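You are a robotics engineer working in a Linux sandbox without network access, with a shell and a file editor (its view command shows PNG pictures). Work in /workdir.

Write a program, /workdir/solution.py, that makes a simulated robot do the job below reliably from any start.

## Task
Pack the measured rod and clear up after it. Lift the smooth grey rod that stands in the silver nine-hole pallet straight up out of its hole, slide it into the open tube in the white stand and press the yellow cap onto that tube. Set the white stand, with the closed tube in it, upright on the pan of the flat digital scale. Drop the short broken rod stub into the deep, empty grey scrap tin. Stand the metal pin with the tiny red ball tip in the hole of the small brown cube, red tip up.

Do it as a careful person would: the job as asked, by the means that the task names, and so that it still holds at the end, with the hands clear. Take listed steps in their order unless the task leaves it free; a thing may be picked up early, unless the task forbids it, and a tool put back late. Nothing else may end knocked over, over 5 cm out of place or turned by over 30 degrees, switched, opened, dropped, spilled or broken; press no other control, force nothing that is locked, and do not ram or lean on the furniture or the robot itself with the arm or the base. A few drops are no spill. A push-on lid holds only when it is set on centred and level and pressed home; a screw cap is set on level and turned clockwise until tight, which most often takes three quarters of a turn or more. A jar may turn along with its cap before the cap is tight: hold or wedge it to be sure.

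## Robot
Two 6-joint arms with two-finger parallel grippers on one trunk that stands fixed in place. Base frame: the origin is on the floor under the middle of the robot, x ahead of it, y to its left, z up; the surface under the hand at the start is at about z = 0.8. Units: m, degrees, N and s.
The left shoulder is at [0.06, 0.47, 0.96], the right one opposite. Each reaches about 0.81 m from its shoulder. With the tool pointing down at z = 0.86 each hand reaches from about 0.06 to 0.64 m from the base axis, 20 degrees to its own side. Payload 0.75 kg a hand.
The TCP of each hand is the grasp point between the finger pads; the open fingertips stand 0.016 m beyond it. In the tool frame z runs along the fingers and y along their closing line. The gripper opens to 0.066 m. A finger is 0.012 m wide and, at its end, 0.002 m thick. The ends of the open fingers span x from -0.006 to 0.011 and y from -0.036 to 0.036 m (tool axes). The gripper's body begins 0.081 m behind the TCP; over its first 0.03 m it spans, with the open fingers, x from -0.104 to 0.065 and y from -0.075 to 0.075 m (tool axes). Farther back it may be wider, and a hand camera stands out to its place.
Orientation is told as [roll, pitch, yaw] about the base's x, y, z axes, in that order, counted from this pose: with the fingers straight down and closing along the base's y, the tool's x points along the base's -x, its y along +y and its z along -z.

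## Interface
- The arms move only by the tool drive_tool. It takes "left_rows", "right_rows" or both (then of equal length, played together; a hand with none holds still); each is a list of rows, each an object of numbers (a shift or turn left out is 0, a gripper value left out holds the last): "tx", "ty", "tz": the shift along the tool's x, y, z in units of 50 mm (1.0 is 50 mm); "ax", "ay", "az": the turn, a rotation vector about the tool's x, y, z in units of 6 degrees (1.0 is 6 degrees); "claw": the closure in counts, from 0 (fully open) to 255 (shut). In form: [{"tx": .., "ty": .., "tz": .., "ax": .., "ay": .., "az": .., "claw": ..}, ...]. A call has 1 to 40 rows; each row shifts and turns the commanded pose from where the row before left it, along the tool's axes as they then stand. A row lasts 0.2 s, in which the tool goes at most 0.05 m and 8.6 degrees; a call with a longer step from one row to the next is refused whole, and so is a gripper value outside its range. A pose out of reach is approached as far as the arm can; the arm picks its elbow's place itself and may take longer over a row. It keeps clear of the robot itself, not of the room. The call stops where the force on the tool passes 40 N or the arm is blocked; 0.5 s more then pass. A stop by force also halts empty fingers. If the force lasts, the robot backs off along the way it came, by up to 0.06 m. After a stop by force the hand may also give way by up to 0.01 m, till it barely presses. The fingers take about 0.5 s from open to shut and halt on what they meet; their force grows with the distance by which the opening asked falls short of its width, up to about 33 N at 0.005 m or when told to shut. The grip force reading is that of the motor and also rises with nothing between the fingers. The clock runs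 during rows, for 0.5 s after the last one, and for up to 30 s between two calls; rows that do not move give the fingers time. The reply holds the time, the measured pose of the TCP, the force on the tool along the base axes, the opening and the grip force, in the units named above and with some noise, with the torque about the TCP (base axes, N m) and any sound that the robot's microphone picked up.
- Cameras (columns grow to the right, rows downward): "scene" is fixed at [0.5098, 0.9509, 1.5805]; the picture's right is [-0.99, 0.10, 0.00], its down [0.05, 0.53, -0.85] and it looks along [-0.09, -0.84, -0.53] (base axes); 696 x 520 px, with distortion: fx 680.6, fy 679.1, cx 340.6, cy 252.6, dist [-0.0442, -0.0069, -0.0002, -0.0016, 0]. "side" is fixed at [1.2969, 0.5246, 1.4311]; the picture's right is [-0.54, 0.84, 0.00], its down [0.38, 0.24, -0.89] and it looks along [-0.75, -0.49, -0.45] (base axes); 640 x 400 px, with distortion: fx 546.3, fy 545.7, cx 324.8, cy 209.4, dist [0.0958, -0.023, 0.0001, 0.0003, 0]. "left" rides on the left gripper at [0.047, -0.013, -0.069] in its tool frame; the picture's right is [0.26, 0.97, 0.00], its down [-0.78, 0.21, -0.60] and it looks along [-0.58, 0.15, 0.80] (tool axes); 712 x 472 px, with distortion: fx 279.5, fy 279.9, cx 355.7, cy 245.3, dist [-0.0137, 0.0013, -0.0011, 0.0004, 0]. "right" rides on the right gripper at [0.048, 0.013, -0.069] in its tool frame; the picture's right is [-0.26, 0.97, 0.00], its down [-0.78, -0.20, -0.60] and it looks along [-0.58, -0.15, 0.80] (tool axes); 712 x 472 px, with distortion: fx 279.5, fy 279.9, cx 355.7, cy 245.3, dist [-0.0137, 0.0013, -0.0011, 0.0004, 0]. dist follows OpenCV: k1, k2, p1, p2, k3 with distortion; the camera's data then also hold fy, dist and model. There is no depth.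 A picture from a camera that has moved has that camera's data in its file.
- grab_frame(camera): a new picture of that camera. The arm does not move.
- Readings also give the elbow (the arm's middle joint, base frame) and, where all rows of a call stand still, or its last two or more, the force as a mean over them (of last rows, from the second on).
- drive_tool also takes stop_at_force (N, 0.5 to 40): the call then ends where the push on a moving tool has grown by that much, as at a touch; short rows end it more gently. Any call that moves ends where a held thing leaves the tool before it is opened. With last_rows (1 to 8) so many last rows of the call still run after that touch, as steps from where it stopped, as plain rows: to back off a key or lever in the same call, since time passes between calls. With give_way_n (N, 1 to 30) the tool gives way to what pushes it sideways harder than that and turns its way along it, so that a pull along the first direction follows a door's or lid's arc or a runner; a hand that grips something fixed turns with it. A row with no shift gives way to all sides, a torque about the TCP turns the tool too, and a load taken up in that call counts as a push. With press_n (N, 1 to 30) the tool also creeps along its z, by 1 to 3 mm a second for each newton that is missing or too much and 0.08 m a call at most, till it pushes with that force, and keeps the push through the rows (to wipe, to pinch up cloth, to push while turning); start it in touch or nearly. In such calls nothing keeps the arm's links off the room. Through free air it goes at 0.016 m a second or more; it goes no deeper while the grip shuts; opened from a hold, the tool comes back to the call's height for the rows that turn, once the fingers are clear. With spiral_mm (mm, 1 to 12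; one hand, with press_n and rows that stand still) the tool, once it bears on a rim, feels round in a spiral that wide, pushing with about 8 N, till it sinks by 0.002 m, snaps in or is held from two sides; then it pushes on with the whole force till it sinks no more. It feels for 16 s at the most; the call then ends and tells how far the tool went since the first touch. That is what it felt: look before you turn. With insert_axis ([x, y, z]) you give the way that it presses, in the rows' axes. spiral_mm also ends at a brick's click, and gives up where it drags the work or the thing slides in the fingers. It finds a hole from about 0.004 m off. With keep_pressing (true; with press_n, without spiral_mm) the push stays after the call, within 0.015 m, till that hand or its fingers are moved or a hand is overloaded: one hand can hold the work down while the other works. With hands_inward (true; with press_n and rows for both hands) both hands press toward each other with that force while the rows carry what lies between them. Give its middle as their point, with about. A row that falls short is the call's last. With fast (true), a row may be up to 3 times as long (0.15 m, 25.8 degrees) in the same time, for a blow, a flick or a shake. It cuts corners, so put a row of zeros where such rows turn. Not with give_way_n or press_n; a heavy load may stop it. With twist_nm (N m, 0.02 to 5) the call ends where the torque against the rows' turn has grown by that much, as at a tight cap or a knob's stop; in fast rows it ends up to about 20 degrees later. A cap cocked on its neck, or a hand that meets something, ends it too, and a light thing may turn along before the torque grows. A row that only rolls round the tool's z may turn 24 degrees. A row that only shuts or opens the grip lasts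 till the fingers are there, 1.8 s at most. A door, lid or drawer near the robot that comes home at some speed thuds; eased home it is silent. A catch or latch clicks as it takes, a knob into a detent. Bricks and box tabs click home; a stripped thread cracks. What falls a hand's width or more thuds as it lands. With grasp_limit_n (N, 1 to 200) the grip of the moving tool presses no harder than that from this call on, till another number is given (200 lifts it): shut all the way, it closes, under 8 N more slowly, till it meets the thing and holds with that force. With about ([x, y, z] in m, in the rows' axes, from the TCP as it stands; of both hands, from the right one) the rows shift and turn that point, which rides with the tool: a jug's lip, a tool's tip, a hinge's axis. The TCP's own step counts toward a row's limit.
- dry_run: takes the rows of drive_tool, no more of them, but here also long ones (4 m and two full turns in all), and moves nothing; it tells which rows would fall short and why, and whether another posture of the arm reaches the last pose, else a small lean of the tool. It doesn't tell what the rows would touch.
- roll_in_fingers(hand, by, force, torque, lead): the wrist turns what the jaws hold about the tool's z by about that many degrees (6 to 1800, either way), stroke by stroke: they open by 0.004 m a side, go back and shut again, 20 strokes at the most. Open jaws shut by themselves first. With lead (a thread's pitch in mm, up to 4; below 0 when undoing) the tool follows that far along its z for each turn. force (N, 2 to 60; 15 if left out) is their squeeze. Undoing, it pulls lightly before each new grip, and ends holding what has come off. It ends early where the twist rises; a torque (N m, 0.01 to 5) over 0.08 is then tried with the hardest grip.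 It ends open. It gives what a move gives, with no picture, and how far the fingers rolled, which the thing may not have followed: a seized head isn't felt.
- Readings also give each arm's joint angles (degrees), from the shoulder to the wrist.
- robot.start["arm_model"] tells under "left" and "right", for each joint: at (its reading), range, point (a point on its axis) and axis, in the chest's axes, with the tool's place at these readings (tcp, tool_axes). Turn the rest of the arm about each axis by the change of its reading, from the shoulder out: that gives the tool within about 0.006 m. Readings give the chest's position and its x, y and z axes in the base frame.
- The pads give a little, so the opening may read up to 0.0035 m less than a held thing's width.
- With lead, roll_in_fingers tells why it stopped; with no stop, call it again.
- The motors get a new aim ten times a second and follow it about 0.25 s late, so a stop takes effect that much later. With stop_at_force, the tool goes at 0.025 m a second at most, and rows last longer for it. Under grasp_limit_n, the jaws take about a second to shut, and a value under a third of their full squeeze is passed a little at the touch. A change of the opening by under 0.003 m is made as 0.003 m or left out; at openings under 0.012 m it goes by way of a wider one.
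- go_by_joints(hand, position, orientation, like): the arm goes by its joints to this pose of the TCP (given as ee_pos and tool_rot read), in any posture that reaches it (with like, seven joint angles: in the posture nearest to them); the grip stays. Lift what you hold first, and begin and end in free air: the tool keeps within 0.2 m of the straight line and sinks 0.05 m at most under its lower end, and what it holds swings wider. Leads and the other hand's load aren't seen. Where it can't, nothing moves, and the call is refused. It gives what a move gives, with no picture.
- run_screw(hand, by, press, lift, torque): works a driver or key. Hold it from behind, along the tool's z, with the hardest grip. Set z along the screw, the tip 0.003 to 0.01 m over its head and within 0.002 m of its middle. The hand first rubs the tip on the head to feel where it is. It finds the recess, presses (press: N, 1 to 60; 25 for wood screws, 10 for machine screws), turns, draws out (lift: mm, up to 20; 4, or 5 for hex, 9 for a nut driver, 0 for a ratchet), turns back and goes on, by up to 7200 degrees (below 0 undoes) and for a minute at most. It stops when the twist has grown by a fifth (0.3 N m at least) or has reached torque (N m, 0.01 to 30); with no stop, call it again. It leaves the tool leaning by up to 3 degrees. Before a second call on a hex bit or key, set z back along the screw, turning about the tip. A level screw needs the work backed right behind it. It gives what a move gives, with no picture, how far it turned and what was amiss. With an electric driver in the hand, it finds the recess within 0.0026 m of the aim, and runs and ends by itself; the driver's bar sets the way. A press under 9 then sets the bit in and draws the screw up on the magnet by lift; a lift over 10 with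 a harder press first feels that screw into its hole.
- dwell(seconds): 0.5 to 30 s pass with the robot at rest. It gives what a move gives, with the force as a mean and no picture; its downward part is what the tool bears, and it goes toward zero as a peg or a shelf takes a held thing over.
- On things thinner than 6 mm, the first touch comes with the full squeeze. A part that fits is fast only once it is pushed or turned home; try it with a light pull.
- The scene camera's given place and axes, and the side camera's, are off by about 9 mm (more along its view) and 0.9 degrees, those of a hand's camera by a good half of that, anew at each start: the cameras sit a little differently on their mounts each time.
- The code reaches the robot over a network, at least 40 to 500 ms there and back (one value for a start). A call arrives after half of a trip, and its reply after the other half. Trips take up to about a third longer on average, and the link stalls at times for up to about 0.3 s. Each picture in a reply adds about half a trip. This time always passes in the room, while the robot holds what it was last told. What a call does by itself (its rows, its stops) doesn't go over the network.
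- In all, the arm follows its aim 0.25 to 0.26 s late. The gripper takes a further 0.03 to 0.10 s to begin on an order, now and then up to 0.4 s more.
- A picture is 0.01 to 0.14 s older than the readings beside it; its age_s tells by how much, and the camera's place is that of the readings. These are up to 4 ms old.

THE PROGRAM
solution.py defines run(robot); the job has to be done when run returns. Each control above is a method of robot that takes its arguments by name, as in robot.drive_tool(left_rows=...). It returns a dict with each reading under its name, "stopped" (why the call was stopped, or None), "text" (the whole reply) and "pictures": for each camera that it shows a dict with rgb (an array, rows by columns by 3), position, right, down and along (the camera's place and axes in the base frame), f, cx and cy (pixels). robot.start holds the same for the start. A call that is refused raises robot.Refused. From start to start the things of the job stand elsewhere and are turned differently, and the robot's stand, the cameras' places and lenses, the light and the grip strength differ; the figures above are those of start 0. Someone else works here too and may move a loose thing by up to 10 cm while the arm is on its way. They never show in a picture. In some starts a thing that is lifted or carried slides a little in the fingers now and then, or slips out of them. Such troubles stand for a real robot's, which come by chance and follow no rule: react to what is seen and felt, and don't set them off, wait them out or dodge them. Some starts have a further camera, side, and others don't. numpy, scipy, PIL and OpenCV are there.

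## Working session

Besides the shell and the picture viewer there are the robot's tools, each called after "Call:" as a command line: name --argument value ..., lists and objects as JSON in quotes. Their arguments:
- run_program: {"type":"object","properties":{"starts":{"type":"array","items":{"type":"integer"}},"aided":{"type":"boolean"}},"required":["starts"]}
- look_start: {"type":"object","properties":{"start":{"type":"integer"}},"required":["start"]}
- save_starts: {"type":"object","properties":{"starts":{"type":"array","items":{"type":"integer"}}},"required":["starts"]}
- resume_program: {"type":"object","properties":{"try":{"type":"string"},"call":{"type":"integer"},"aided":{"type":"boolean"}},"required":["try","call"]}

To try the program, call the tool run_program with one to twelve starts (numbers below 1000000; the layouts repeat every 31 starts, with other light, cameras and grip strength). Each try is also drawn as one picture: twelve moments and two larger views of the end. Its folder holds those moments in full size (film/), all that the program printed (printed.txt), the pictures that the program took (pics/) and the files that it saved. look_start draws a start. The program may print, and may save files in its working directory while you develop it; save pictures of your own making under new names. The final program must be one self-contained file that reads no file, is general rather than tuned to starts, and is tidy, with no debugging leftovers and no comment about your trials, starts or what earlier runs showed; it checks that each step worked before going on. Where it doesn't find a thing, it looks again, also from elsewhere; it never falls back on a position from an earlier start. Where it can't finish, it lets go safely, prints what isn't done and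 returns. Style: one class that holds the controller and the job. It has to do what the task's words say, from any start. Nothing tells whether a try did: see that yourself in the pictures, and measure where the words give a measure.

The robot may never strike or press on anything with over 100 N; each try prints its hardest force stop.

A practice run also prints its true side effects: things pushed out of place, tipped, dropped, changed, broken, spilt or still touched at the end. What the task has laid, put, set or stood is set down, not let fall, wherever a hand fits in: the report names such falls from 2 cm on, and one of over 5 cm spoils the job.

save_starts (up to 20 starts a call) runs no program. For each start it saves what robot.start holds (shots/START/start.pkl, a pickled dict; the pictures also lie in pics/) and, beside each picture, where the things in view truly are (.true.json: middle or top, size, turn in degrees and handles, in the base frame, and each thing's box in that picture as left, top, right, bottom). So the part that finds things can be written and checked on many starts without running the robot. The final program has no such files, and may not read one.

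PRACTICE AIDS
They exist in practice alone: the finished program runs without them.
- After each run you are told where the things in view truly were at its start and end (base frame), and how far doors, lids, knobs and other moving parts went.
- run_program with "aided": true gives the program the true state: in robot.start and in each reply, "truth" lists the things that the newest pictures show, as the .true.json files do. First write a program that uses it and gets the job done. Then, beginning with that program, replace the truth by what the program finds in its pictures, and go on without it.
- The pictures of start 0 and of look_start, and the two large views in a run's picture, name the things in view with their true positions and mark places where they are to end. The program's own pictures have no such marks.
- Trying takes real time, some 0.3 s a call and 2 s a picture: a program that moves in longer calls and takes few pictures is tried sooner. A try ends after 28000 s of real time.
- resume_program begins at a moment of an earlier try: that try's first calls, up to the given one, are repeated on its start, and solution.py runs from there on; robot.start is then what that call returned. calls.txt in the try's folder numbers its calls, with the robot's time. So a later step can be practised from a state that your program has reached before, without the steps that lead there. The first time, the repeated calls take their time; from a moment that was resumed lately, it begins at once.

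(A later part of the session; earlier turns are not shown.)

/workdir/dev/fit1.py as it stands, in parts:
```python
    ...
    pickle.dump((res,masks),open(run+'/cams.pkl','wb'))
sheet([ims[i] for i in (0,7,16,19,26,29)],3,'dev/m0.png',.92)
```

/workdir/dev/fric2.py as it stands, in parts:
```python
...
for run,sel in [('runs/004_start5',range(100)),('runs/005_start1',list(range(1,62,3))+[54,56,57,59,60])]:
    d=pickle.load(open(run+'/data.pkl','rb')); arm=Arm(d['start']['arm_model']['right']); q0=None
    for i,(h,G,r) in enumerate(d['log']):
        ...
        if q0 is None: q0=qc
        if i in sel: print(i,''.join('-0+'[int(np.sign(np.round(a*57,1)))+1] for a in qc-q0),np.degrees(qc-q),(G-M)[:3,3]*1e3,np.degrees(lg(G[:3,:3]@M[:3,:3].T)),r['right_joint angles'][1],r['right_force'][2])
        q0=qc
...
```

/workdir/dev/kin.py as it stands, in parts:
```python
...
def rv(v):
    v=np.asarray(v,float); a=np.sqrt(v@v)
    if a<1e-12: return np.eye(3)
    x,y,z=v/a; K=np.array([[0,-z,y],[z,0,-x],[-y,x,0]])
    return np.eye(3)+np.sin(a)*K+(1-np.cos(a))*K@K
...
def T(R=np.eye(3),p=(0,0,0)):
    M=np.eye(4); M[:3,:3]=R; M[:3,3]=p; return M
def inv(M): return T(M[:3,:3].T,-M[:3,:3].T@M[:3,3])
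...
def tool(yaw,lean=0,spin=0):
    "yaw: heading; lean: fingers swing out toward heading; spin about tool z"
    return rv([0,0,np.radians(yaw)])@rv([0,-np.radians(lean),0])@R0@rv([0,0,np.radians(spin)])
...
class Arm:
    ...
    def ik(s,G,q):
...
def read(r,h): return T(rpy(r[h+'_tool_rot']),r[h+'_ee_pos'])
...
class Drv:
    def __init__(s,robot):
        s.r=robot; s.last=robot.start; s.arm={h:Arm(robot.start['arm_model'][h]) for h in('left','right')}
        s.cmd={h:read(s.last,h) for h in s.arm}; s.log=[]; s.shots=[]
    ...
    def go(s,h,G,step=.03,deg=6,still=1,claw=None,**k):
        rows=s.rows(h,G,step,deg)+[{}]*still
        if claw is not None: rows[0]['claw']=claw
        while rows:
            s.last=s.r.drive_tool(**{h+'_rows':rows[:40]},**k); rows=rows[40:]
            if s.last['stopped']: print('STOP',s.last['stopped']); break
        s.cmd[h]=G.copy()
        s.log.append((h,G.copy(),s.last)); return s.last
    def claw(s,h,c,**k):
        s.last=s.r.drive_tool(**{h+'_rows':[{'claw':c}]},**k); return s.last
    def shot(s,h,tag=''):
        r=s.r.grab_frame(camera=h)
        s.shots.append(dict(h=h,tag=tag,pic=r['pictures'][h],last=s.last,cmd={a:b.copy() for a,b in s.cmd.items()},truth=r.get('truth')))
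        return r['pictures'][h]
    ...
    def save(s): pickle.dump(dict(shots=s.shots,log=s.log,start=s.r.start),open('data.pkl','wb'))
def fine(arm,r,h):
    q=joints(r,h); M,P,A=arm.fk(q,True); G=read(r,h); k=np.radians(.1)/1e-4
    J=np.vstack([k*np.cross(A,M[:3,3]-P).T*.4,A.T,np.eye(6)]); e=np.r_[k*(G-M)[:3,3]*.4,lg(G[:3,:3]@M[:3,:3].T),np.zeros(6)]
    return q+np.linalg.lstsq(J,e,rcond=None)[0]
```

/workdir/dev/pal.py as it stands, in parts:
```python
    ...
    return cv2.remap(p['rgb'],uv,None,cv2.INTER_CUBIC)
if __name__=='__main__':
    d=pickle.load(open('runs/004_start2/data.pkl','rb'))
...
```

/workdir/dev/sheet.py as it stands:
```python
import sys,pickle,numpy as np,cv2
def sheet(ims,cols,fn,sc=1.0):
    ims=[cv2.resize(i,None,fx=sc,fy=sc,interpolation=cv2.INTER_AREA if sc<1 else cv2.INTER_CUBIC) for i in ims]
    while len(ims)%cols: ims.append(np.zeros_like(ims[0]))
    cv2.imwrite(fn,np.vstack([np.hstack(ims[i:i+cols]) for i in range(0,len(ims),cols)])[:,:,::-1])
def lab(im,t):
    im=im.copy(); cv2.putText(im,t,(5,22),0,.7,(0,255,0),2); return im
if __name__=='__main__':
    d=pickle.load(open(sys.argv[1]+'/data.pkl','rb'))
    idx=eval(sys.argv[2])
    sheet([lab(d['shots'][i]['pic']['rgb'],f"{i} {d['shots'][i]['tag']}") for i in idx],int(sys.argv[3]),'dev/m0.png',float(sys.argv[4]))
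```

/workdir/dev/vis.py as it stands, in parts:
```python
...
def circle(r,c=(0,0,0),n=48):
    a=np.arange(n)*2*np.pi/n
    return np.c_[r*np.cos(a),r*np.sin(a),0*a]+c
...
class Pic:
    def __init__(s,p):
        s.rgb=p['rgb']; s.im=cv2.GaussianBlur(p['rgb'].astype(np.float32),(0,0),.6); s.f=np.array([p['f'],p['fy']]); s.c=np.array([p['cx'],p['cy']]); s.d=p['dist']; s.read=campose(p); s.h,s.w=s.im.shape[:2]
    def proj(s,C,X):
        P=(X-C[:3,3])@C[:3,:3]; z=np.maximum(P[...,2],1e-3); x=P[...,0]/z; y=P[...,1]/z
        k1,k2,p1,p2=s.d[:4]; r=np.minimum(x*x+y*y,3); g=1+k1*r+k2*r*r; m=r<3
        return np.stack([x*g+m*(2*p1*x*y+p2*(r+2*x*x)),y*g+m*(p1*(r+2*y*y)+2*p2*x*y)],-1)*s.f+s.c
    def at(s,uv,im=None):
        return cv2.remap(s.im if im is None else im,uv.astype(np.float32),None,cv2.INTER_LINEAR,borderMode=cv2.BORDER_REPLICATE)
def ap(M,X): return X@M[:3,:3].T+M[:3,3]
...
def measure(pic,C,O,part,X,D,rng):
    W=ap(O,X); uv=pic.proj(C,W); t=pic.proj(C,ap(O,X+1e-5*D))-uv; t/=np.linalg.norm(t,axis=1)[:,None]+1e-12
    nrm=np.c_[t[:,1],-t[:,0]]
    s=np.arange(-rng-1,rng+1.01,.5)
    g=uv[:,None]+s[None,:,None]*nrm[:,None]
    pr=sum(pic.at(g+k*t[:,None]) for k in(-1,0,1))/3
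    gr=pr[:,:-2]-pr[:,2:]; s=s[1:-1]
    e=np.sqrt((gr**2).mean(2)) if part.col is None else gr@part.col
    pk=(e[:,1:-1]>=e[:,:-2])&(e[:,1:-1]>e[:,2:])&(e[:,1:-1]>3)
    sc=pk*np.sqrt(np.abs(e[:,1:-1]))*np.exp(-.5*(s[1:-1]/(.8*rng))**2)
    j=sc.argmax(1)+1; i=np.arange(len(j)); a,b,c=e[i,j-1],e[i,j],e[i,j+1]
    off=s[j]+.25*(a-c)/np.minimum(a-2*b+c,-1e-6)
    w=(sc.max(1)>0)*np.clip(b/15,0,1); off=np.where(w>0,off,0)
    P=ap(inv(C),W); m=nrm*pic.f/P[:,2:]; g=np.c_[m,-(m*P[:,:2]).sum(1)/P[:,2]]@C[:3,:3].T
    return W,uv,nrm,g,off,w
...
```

Call:
run_program --starts '[1]' --aided true

```text
start 1: the program ran to its end; ended at 151 s after 119 calls; force stops 0; side effects: none; picture: runs/006_start1/film.png
truly, at the start (base frame, m): carbide rod blank middle [0.519, -0.372, 0.894], turned -180.0 degrees; yellow cap packing tube top [0.55, -0.246, 0.809], turned -180.0 degrees; packing tube middle [0.55, -0.246, 0.85], turned -180.0 degrees; tube stand middle [0.55, -0.246, 0.82], turned -180.0 degrees; flat digital scale pan top [0.588, -0.096, 0.818], turned -90.0 degrees; broken rod stub middle [0.399, -0.08, 0.815], turned -129.0 degrees; carbide scrap tin middle [0.386, 0.009, 0.838], turned -11.0 degrees; ruby tipped master pin middle [0.455, -0.376, 0.869], turned -180.0 degrees; master pin stand bore top [0.37, -0.296, 0.808], turned -180.0 degrees; master pin stand middle [0.37, -0.296, 0.82], turned -180.0 degrees; tube cap middle [0.42, -0.226, 0.814], turned -180.0 degrees; aluminium rod pallet middle [0.482, -0.414, 0.833], turned -180.0 degrees; oil felt tin middle [0.38, 0.184, 0.808], turned -180.0 degrees; flat digital scale tare button middle [0.484, -0.151, 0.819], slid to -0.0 (shut 0.0, open 0.002); flat digital scale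 middle [0.57, -0.096, 0.809], turned -90.0 degrees; felt oiling block middle [0.39, 0.304, 0.812], turned -165.0 degrees
truly, at the end (base frame, m): carbide rod blank middle [0.519, -0.372, 0.894], turned -180.0 degrees; yellow cap packing tube top [0.55, -0.246, 0.809], turned -180.0 degrees; packing tube middle [0.55, -0.246, 0.85], turned -180.0 degrees; tube stand middle [0.55, -0.246, 0.82], turned -180.0 degrees; flat digital scale pan top [0.588, -0.096, 0.818], turned -90.0 degrees; broken rod stub middle [0.399, -0.08, 0.815], turned -129.0 degrees; carbide scrap tin middle [0.386, 0.009, 0.838], turned -11.0 degrees; ruby tipped master pin middle [0.455, -0.376, 0.869], turned -180.0 degrees; master pin stand bore top [0.37, -0.296, 0.808], turned -180.0 degrees; flat digital scale tare button middle [0.484, -0.151, 0.819], slid to -0.0 (shut 0.0, open 0.002); flat digital scale middle [0.57, -0.096, 0.809], turned -90.0 degrees; tube cap middle [0.42, -0.226, 0.814], turned -180.0 degrees; master pin stand middle [0.37, -0.296, 0.82], turned -180.0 degrees; rubber stamp middle [0.4, 0.55, 0.839], turned -100.0 degrees; felt oiling block middle [0.39, 0.304, 0.812], turned -165.0 degrees; aluminium rod pallet middle [0.482, -0.414, 0.833], turned -180.0 degrees
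truly, parts that move: flat digital scale tare button slides from 0 (shut) to 2 (open) mm: -0 at the start, -0 to -0 on the way, -0 at the end
```

```bash
cd /workdir; cat > dev/fric3.py <<'E'
import sys; sys.path.insert(0,'dev')
from kin import *
import cv2
def plot(series,fn='dev/m0.png',W=1500,H=170):
    im=np.full((H*len(series),W,3),255,np.uint8)
    for k,(name,ys) in enumerate(series):
        lo=min(np.nanmin(y) for y in ys); hi=max(np.nanmax(y) for y in ys)+1e-9
        for y,c in zip(ys,[(255,0,0),(0,0,255),(0,160,0),(0,0,0)]):
            p=np.c_[np.linspace(10,W-10,len(y)),k*H+H-8-(np.array(y)-lo)/(hi-lo)*(H-16)].astype(np.int32)
            cv2.polylines(im,[p],False,c,1,cv2.LINE_AA)
            for u in p: cv2.circle(im,tuple(u),2,c,-1)
        cv2.putText(im,'%s %.2f..%.2f'%(name,lo,hi),(5,k*H+18),0,.6,(0,0,0)); cv2.line(im,(0,k*H),(W,k*H),(128,128,128))
    cv2.imwrite(fn,im)
if __name__=='__main__':
    d=pickle.load(open(sys.argv[1]+'/data.pkl','rb')); arm=Arm(d['start']['arm_model']['right']); Q=[];QC=[];F=[]
    for i,(h,G,r) in enumerate(d['log']):
        if h!='right': continue
        q=fine(arm,r,h); qc,_=arm.ik(G,q); Q.append(q); QC.append(qc); F.append(r['right_force'])
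    Q=np.degrees(Q);QC=np.degrees(QC)
    plot([('q%d'%j,[QC[:,j],Q[:,j]]) for j in range(6)]+[('F',list(np.array(F).T))])
E
python3 dev/fric3.py runs/006_start1
```

```text
(no output)
```

View /workdir/dev/m0.png

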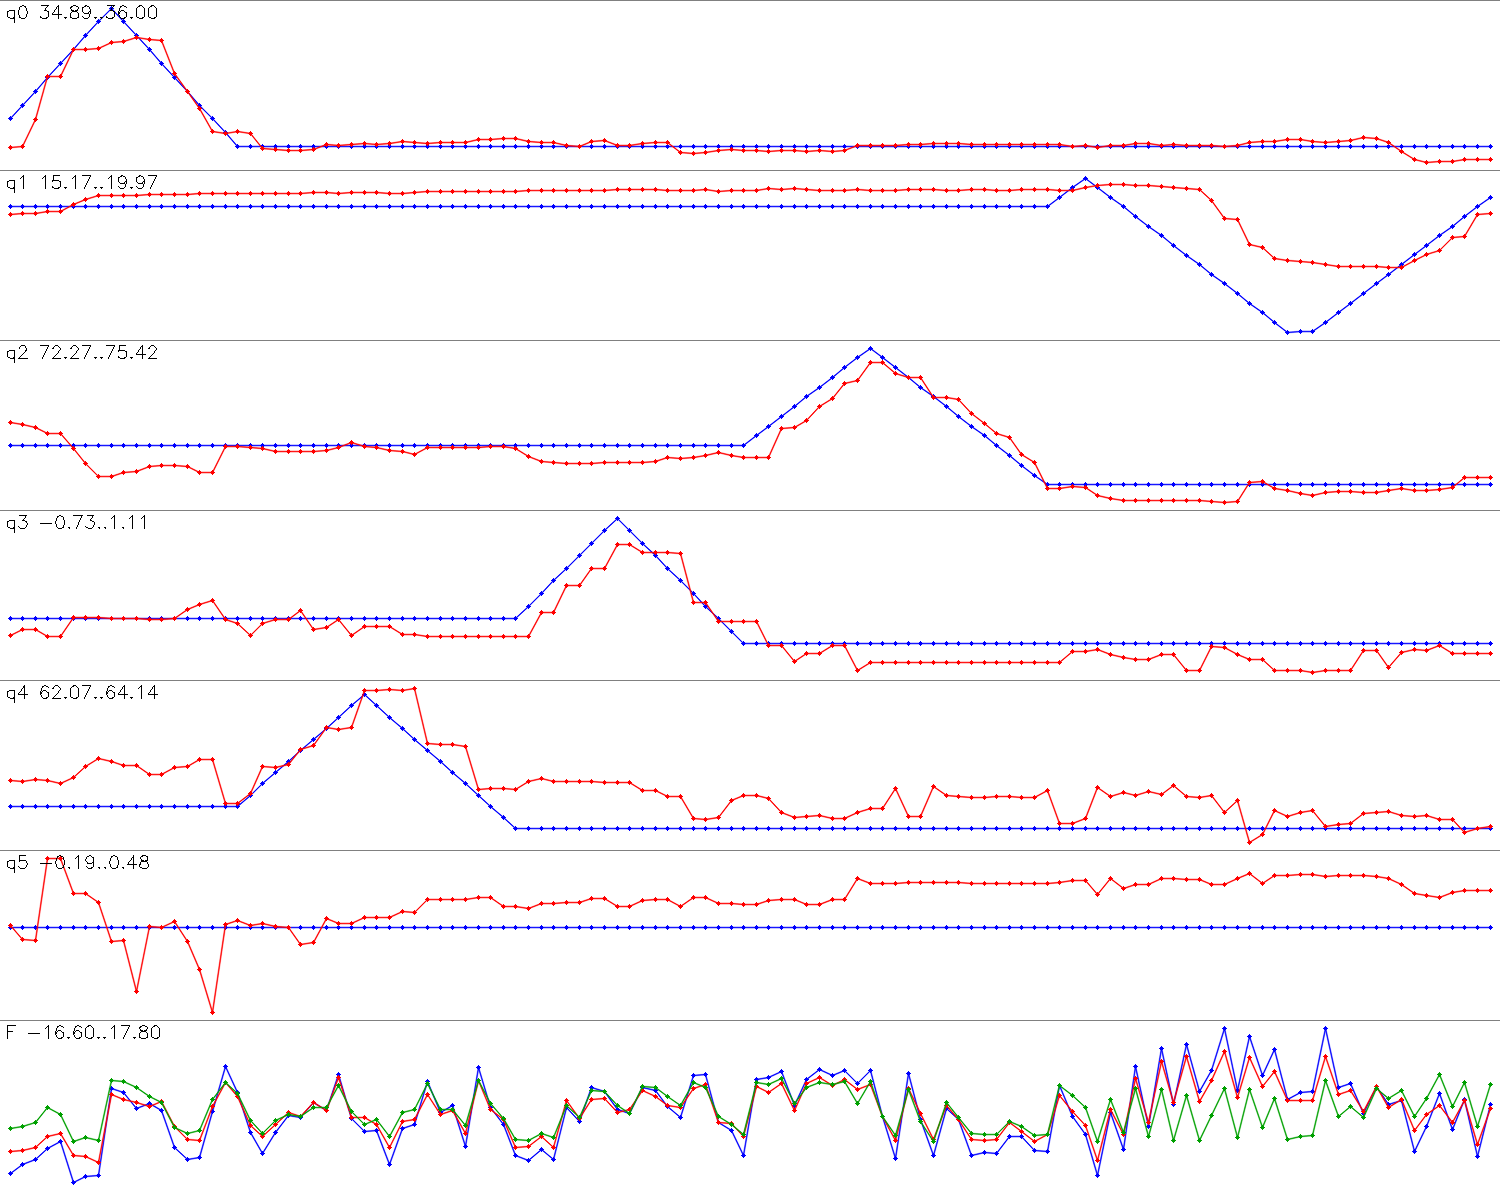

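```bash
cd /workdir; cat > dev/fric4.py <<'E'
import sys; sys.path.insert(0,'dev')
from fric3 import *
d=pickle.load(open(sys.argv[1]+'/data.pkl','rb')); arm=Arm(d['start']['arm_model']['right']); A=[];B=[];F=[];t=[]
Rz=rv([0,0,np.radians(35)]); G0=None
for i,(h,G,r) in enumerate(d['log']):
    if h!='right': continue
    if G0 is None: G0=G
    f=lambda M:np.r_[(M-G0)[:3,3]@Rz*1e3,np.degrees(lg(M[:3,:3]@G0[:3,:3].T))@Rz]
    A.append(f(G));B.append(f(read(r,h))); F.append(np.array(r['right_force'])@Rz); t.append(r['t'])
A=np.array(A);B=np.array(B)
plot([(n,[A[:,j],B[:,j]]) for j,n in enumerate(['rad','tan','z','roll','pitch','yaw'])]+[('F',list(np.array(F).T)),('dt',[np.diff(t,prepend=t[0]-1)])],H=130,W=1300)
E
python3 dev/fric4.py runs/006_start1
```

```text
(no output)
```

View /workdir/dev/m0.png

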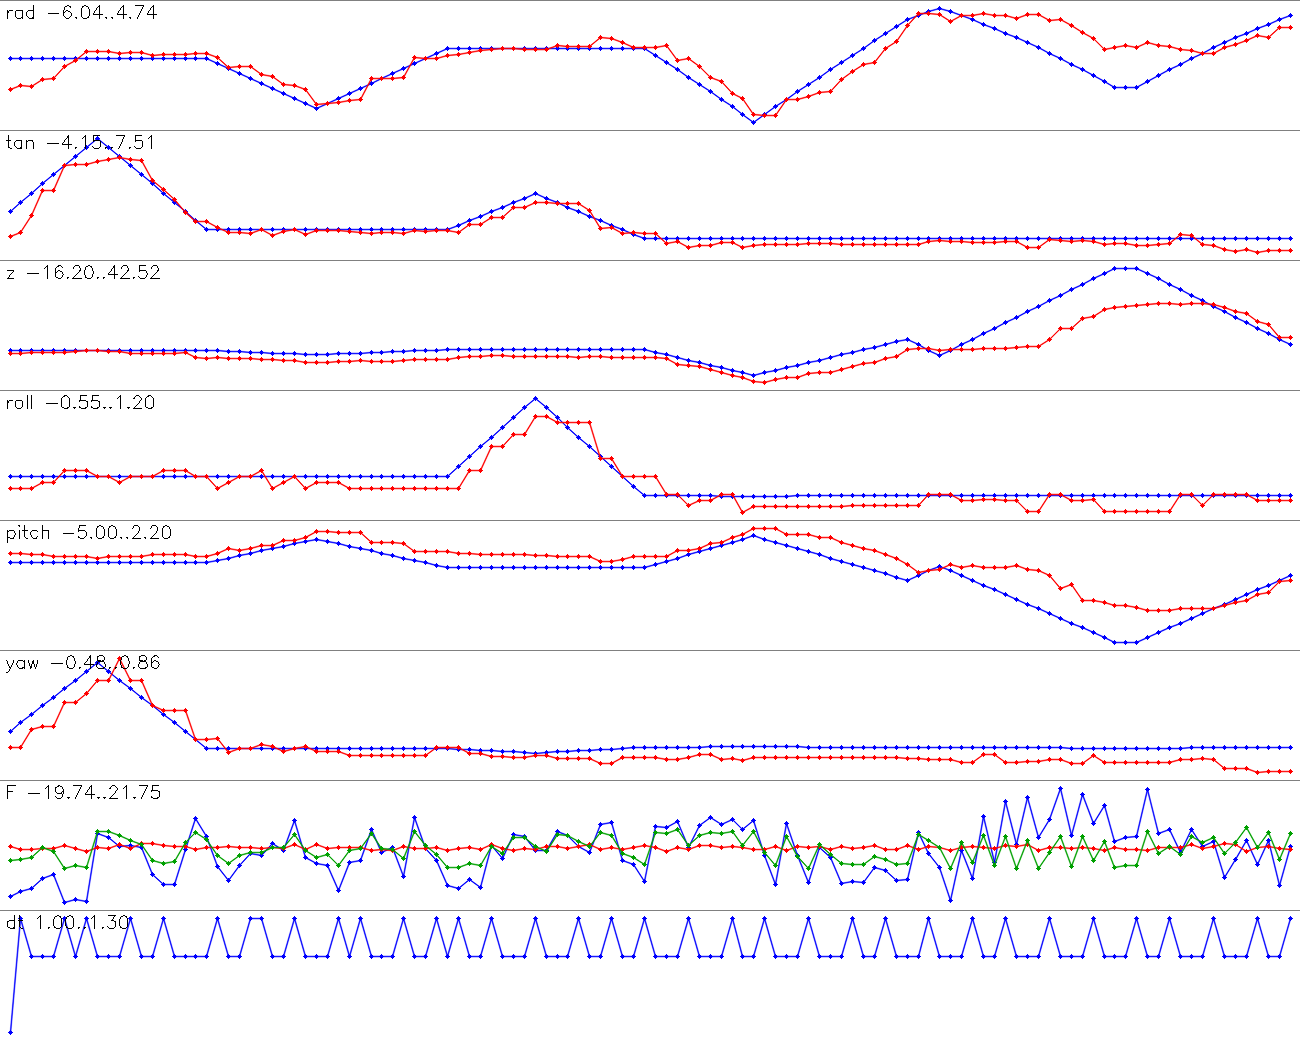

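```bash
cd /workdir
cat > solution.py <<'E'
import sys; sys.path.insert(0,'/workdir/dev')
from kin import *
def run(robot):
    D=Drv(robot); h='right'; arm=D.arm[h]
    try:
        D.go('left',T(tool(0),[.35,.25,1.08]))
        D.go('right',T(tool(0),[.40,-.15,1.02]))
        D.go('left',T(tool(-60,70),[.42,.15,1.12]))
        D.go('left',T(tool(-100,75),[.37,.02,1.13]))
        D.shot('left')
        D.go('right',T(tool(90),[.40,-.15,1.02])); D.shot('left')
        D.claw('right',216); D.shot('left')
        D.go('left',T(tool(-60,70),[.42,.25,1.12]))
        D.go('right',T(tool(10,0),[.45,-.3,1.05]))
        D.go('right',T(tool(10,80),[.55,-.35,1.15]))
        for c in (216,160,100,0): D.claw('right',c); D.shot('right')
    finally: D.save()
E
```

```text
(no output)
```

Call:
run_program --starts '[22]' --aided true

```text
start 22: the program ran to its end; ended at 30 s after 20 calls; force stops 0; side effects: none; picture: runs/007_start22/film.png
truly, at the start (base frame, m): carbide rod blank middle [0.469, -0.26, 0.894], turned -180.0 degrees; yellow cap packing tube top [0.5, -0.134, 0.809], turned -180.0 degrees; packing tube middle [0.5, -0.134, 0.85], turned -180.0 degrees; tube stand middle [0.5, -0.134, 0.82], turned -180.0 degrees; flat digital scale pan top [0.538, 0.016, 0.818], turned -90.0 degrees; broken rod stub middle [0.372, -0.007, 0.815], turned 145.0 degrees; carbide scrap tin middle [0.338, 0.123, 0.838], turned 28.0 degrees; ruby tipped master pin middle [0.405, -0.264, 0.869], turned -180.0 degrees; master pin stand bore top [0.32, -0.184, 0.808], turned -180.0 degrees; aluminium rod pallet middle [0.432, -0.302, 0.833], turned -180.0 degrees; master pin stand middle [0.32, -0.184, 0.82], turned -180.0 degrees; tube cap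 middle [0.37, -0.114, 0.814], turned -180.0 degrees; flat digital scale tare button middle [0.434, -0.039, 0.819], slid to -0.0 (shut 0.0, open 0.002); oil felt tin middle [0.33, 0.296, 0.808], turned -180.0 degrees; flat digital scale middle [0.52, 0.016, 0.809], turned -90.0 degrees; felt oiling block middle [0.34, 0.416, 0.812], turned -165.0 degrees
truly, at the end (base frame, m): carbide rod blank middle [0.469, -0.26, 0.894], turned -180.0 degrees; yellow cap packing tube top [0.5, -0.134, 0.809], turned -180.0 degrees; packing tube middle [0.5, -0.134, 0.85], turned -180.0 degrees; tube stand middle [0.5, -0.134, 0.82], turned -180.0 degrees; flat digital scale pan top [0.538, 0.016, 0.818], turned -90.0 degrees; broken rod stub middle [0.372, -0.007, 0.815], turned 145.0 degrees; carbide scrap tin middle [0.338, 0.123, 0.838], turned 28.0 degrees; ruby tipped master pin middle [0.405, -0.264, 0.869], turned -180.0 degrees; master pin stand bore top [0.32, -0.184, 0.808], turned -180.0 degrees; oil felt tin middle [0.33, 0.296, 0.808], turned -180.0 degrees; aluminium rod pallet middle [0.432, -0.302, 0.833], turned -180.0 degrees; felt oiling block middle [0.34, 0.416, 0.812], turned -165.0 degrees; bench brush middle [0.567, 0.447, 0.822], turned -160.0 degrees; rubber stamp middle [0.35, 0.5, 0.839], turned -100.0 degrees; flat digital scale middle [0.52, 0.016, 0.809], turned -90.0 degrees; flat digital scale tare button middle [0.434, -0.039, 0.819], slid to -0.0 (shut 0.0, open 0.002)
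truly, parts that move: flat digital scale tare button slides from 0 (shut) to 2 (open) mm: -0 at the start, -0 to -0 on the way, -0 at the end
```

```bash
cd /workdir; cat > dev/hand.py <<'E'
import sys; sys.path.insert(0,'dev')
from vis import *
from sheet import *
d=pickle.load(open('runs/007_start22/data.pkl','rb')); ims=[]
def finger(g,s):
    return np.array([[x*sx,s*(g+y),z] for z,x,ys in ((16,6,(0,2.5)),(-42,19,(0,22)),(-60,28,(0,22)),(-81,30,(-8,22))) for y in ys for sx in(-1,1)])/1e3
for i,s in enumerate(d['shots']):
    pic=Pic(s['pic']); im=pic.rgb.copy(); M=read(s['last'],'right'); C=pic.read
    if s['h']=='right':
        C=T(rv(M[:3,:3]@np.radians([.06,.21,0]))@C[:3,:3],C[:3,3]+M[:3,:3]@np.array([2.03,.24,.35])/1e3)
        for sg in(-1,1):
            F=finger(s['last']['right_finger_gap']*500,sg).reshape(-1,4,3)
            for a in range(4):
                L=np.vstack([np.linspace(F[k,a],F[k+1,a],10) for k in range(len(F)-1)]); W=ap(M,L); W=W[ap(inv(C),W)[:,2]>.008]
                cv2.polylines(im,[pic.proj(C,W).astype(np.int32)],False,(255,0,0))
            for k in range(3): cv2.polylines(im,[pic.proj(C,ap(M,F[k][[0,1,3,2]])).astype(np.int32)],True,(0,255,0))
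    else:
        for a in range(-100,101,20):
            for z in range(-200,21,20):
                u=pic.proj(C,ap(M,np.array([[a,0,z] if i==0 else [0,a,z]])/1e3))[0]; cv2.circle(im,tuple(u.astype(int)),1+(a==0 and z==0)*2,(255,0,0),-1)
        im=im[::-1,::-1].copy()
    ims.append(im)
sheet([ims[i] for i in(0,1,2,3,5,6)],3,'dev/m0.png',.92)
E
python3 dev/hand.py
```

```text
(no output)
```

View /workdir/dev/m0.png

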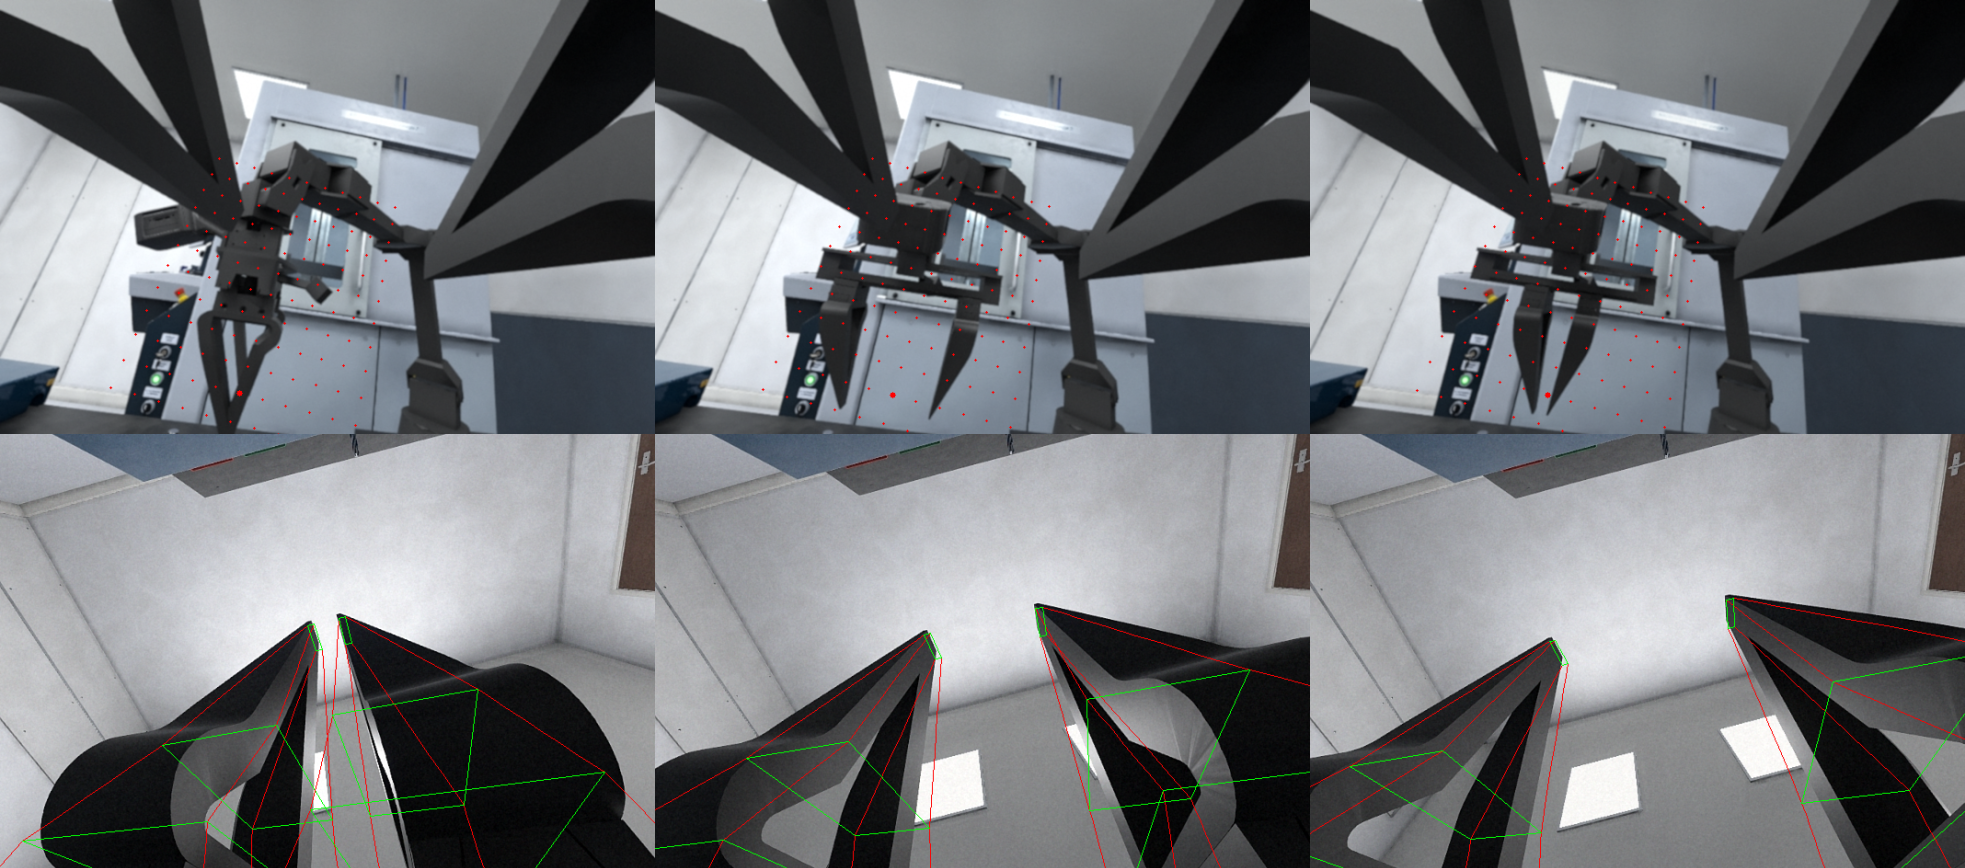

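```bash
cd /workdir; cat > solution.py <<'E'
import sys; sys.path.insert(0,'/workdir/dev')
from kin import *
def run(robot):
    D=Drv(robot); h='right'; arm=D.arm[h]
    try:
        D.go('left',T(tool(0),[.3,.42,1.08]))
        G=T(tool(35,25,0),[.5,-.16,1.05]); D.go(h,G)
        G=T(tool(35,25,0),[.5,-.16,.99]); D.go(h,G,step=.01)
        Rz=rv([0,0,np.radians(35)])
        for still,rot in ((0,0),(1,0),(0,.05)):
            for v,n in (([0,.5,0],6),([0,-.5,0],7),([.5,0,0],9),([-.5,0,0],10),([0,0,-1.5],6)):
                for i in range(n):
                    G=T(rv([0,0,np.radians(rot)])@G[:3,:3],G[:3,3]+Rz@v/1e3); D.go(h,G,still=still)
    finally: D.save()
E
grep -h -o '"name": "machine hatch door"[^}]*' shots/*/pics/*.true.json | cut -c1-80 | sort | uniq -c | head -20
```

```text
      8 "name": "machine hatch door", "centre": [0.34, -0.645, 1.366], "handles": [[0.18
      4 "name": "machine hatch door", "centre": [0.34, -0.646, 1.366], "handles": [[0.18
      4 "name": "machine hatch door", "centre": [0.34, -0.695, 1.366], "handles": [[0.18
     12 "name": "machine hatch door", "centre": [0.39, -0.645, 1.366], "handles": [[0.23
     20 "name": "machine hatch door", "centre": [0.39, -0.646, 1.366], "handles": [[0.23
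      4 "name": "machine hatch door", "centre": [0.39, -0.696, 1.366], "handles": [[0.23
```

Call:
run_program --starts '[1]' --aided true

```text
start 1: the program ran to its end; ended at 134 s after 117 calls; force stops 0; side effects: none; picture: runs/008_start1/film.png
truly, at the start (base frame, m): carbide rod blank middle [0.519, -0.372, 0.894], turned -180.0 degrees; yellow cap packing tube top [0.55, -0.246, 0.809], turned -180.0 degrees; packing tube middle [0.55, -0.246, 0.85], turned -180.0 degrees; tube stand middle [0.55, -0.246, 0.82], turned -180.0 degrees; flat digital scale pan top [0.588, -0.096, 0.818], turned -90.0 degrees; broken rod stub middle [0.399, -0.08, 0.815], turned -129.0 degrees; carbide scrap tin middle [0.386, 0.009, 0.838], turned -11.0 degrees; ruby tipped master pin middle [0.455, -0.376, 0.869], turned -180.0 degrees; master pin stand bore top [0.37, -0.296, 0.808], turned -180.0 degrees; master pin stand middle [0.37, -0.296, 0.82], turned -180.0 degrees; tube cap middle [0.42, -0.226, 0.814], turned -180.0 degrees; aluminium rod pallet middle [0.482, -0.414, 0.833], turned -180.0 degrees; oil felt tin middle [0.38, 0.184, 0.808], turned -180.0 degrees; flat digital scale tare button middle [0.484, -0.151, 0.819], slid to -0.0 (shut 0.0, open 0.002); flat digital scale middle [0.57, -0.096, 0.809], turned -90.0 degrees; felt oiling block middle [0.39, 0.304, 0.812], turned -165.0 degrees
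truly, at the end (base frame, m): carbide rod blank middle [0.519, -0.372, 0.894], turned -180.0 degrees; yellow cap packing tube top [0.55, -0.246, 0.809], turned -180.0 degrees; packing tube middle [0.55, -0.246, 0.85], turned -180.0 degrees; tube stand middle [0.55, -0.246, 0.82], turned -180.0 degrees; flat digital scale pan top [0.588, -0.096, 0.818], turned -90.0 degrees; broken rod stub middle [0.399, -0.08, 0.815], turned -129.0 degrees; carbide scrap tin middle [0.386, 0.009, 0.838], turned -11.0 degrees; ruby tipped master pin middle [0.455, -0.376, 0.869], turned -180.0 degrees; master pin stand bore top [0.37, -0.296, 0.808], turned -180.0 degrees; flat digital scale tare button middle [0.484, -0.151, 0.819], slid to -0.0 (shut 0.0, open 0.002); tube cap middle [0.42, -0.226, 0.814], turned -180.0 degrees; flat digital scale middle [0.57, -0.096, 0.809], turned -90.0 degrees; master pin stand middle [0.37, -0.296, 0.82], turned -180.0 degrees; aluminium rod pallet middle [0.482, -0.414, 0.833], turned -180.0 degrees; rubber stamp middle [0.4, 0.55, 0.839], turned -100.0 degrees; felt oiling block middle [0.39, 0.304, 0.812], turned -165.0 degrees
truly, parts that move: flat digital scale tare button slides from 0 (shut) to 2 (open) mm: -0 at the start, -0 to -0 on the way, -0 at the end
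```

```bash
cd /workdir; sed -i "s/if h!='right': continue/if h!='right' or i<2: continue/" dev/fric4.py; sed -i "s/,('dt',\[np.diff(t,prepend=t\[0\]-1)\])//" dev/fric4.py; python3 dev/fric4.py runs/008_start1
```

```text
(no output)
```

View /workdir/dev/m0.png

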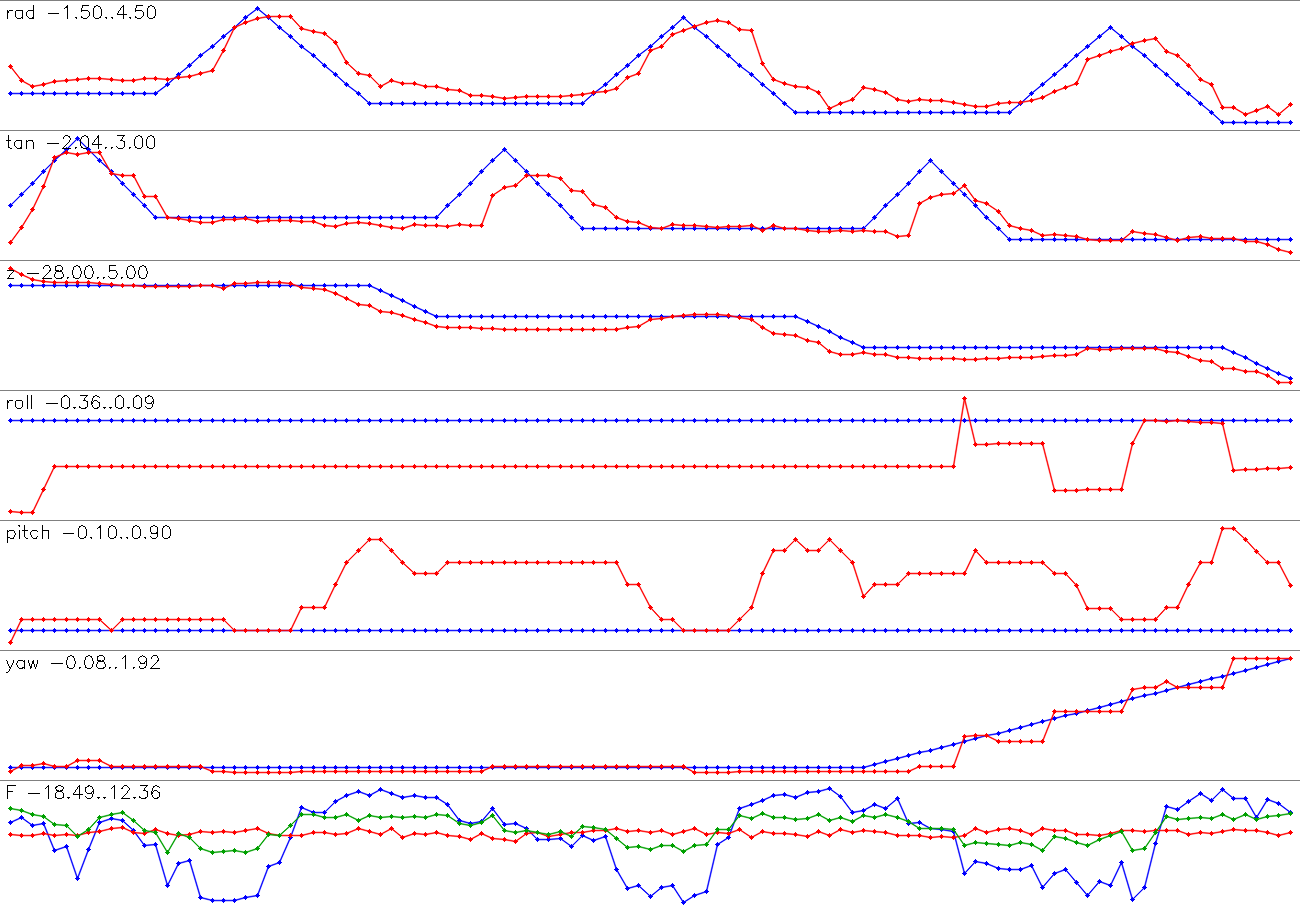

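```bash
cd /workdir
cp dev/vis.py dev/vis_gamma.py
python3 - <<'E'
s=open('/workdir/dev/vis.py').read()
s=s.replace("s.im=cv2.GaussianBlur(p['rgb'].astype(np.float32),(0,0),.6);","s.im=cv2.GaussianBlur(p['rgb'].astype(np.float32),(0,0),.6); s.lin=cv2.GaussianBlur((p['rgb'].astype(np.float32)/255)**GAM*255,(0,0),.6);")
s=s.replace("import cv2\n","import cv2,os\nGAM=float(os.environ.get('GAM',1))\n",1)
s=s.replace("pr=sum(pic.at(g+k*t[:,None]) for k in(-1,0,1))/3","pr=sum(pic.at(g+k*t[:,None],pic.lin) for k in(-1,0,1))/3; pr=pr/(GAM*(pr.mean((1,2),keepdims=True)/255+1e-3)**(1-1/GAM))")
open('/workdir/dev/vis.py','w').write(s)
E
for g in 1.5 2.2; do GAM=$g OMP_NUM_THREADS=1 python3 dev/ba.py | sed -n 5,6p & done; wait
```

```text
{'p': 42.0, 'pw': 71.93, 'pr': 16.09, 'pz': 63.86, 'ring': 9.13, 'rz': 64.13, 'smx': 21.04, 'smy': 61.11, 'smr': 4.22, 'sl': 69.99, 'sw': 19.85, 'sr': 2.89, 'sh': 49.99, 'shr': 10.58, 'tr': 9.48, 'tz': 94.28, 'tb': 6.6, 'cw': 19.65, 'cr': 2.72, 'cb': 6.02, 'cz': 39.97, 'kr': 12.27, 'kz': 28.24, 'kc': 1.09, 'wl': 109.08, 'ww': 84.15, 'wr': 18.98, 'wz': 17.34, 'bx': -86.45, 'by': -55.05, 'br': 9.48, 'bz': 19.14, 'rr': 5.01, 'rl': 99.36, 'ur': 5.82, 'ul': 29.99, 'n0': 39.78, 'n1': 42.05, 'nz': 75.46, 'nr': 40.08, 'pir': 5.05, 'pil': 69.88, 'ball': 2.78, 'bl': 85.42} [0.35356088 0.15804556 0.11935957 0.41097979]
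{('pallet', 'to'): (-0.01, 0.11), ('pallet', 'ri'): (0.01, 0.09), ('pallet', 'sm'): (0.04, 0.17), ('stand', 'bo'): (-0.01, 0.1), ('stand', 'ho'): (0.01, 0.17), ('tube', 'bo'): (0.0, 0.19), ('scale', 'to'): (0.0, 0.14), ('scale', 'bt'): (0.1, 0.36), ('rod', 'bo'): (0.02, 0.21), ('pin', 'bo'): (0.01, 0.18), ('pin', 'ba'): (-0.03, 0.46), ('cube', 'bo'): (-0.02, 0.14), ('cap', 'bo'): (-0.01, 0.18), ('stub', 'bo'): (0.03, 0.24), ('tin', 'bo'): (0.07, 0.55), ('tin', 'ri'): (-0.04, 0.36)}
{'p': 42.0, 'pw': 71.96, 'pr': 16.11, 'pz': 63.87, 'ring': 9.11, 'rz': 64.13, 'smx': 21.05, 'smy': 61.11, 'smr': 4.19, 'sl': 69.97, 'sw': 19.85, 'sr': 2.78, 'sh': 49.99, 'shr': 10.49, 'tr': 9.48, 'tz': 94.3, 'tb': 6.59, 'cw': 19.75, 'cr': 2.75, 'cb': 5.95, 'cz': 40.02, 'kr': 12.29, 'kz': 28.23, 'kc': 1.04, 'wl': 109.19, 'ww': 84.21, 'wr': 19.1, 'wz': 17.3, 'bx': -86.45, 'by': -54.99, 'br': 9.47, 'bz': 19.14, 'rr': 5.0, 'rl': 99.4, 'ur': 5.82, 'ul': 30.05, 'n0': 39.8, 'n1': 42.12, 'nz': 75.46, 'nr': 40.09, 'pir': 5.03, 'pil': 69.84, 'ball': 2.78, 'bl': 85.44} [0.67522846 0.29945063 0.21889991 0.98985368]
{('pallet', 'to'): (-0.01, 0.12), ('pallet', 'ri'): (0.01, 0.09), ('pallet', 'sm'): (0.04, 0.17), ('stand', 'bo'): (-0.01, 0.1), ('stand', 'ho'): (-0.0, 0.19), ('tube', 'bo'): (-0.0, 0.2), ('scale', 'to'): (0.0, 0.14), ('scale', 'bt'): (0.1, 0.37), ('rod', 'bo'): (0.02, 0.22), ('pin', 'bo'): (0.02, 0.19), ('pin', 'ba'): (-0.07, 0.39), ('cube', 'bo'): (-0.01, 0.13), ('cap', 'bo'): (-0.02, 0.16), ('stub', 'bo'): (0.02, 0.23), ('tin', 'bo'): (0.08, 0.55), ('tin', 'ri'): (-0.04, 0.35)}
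```

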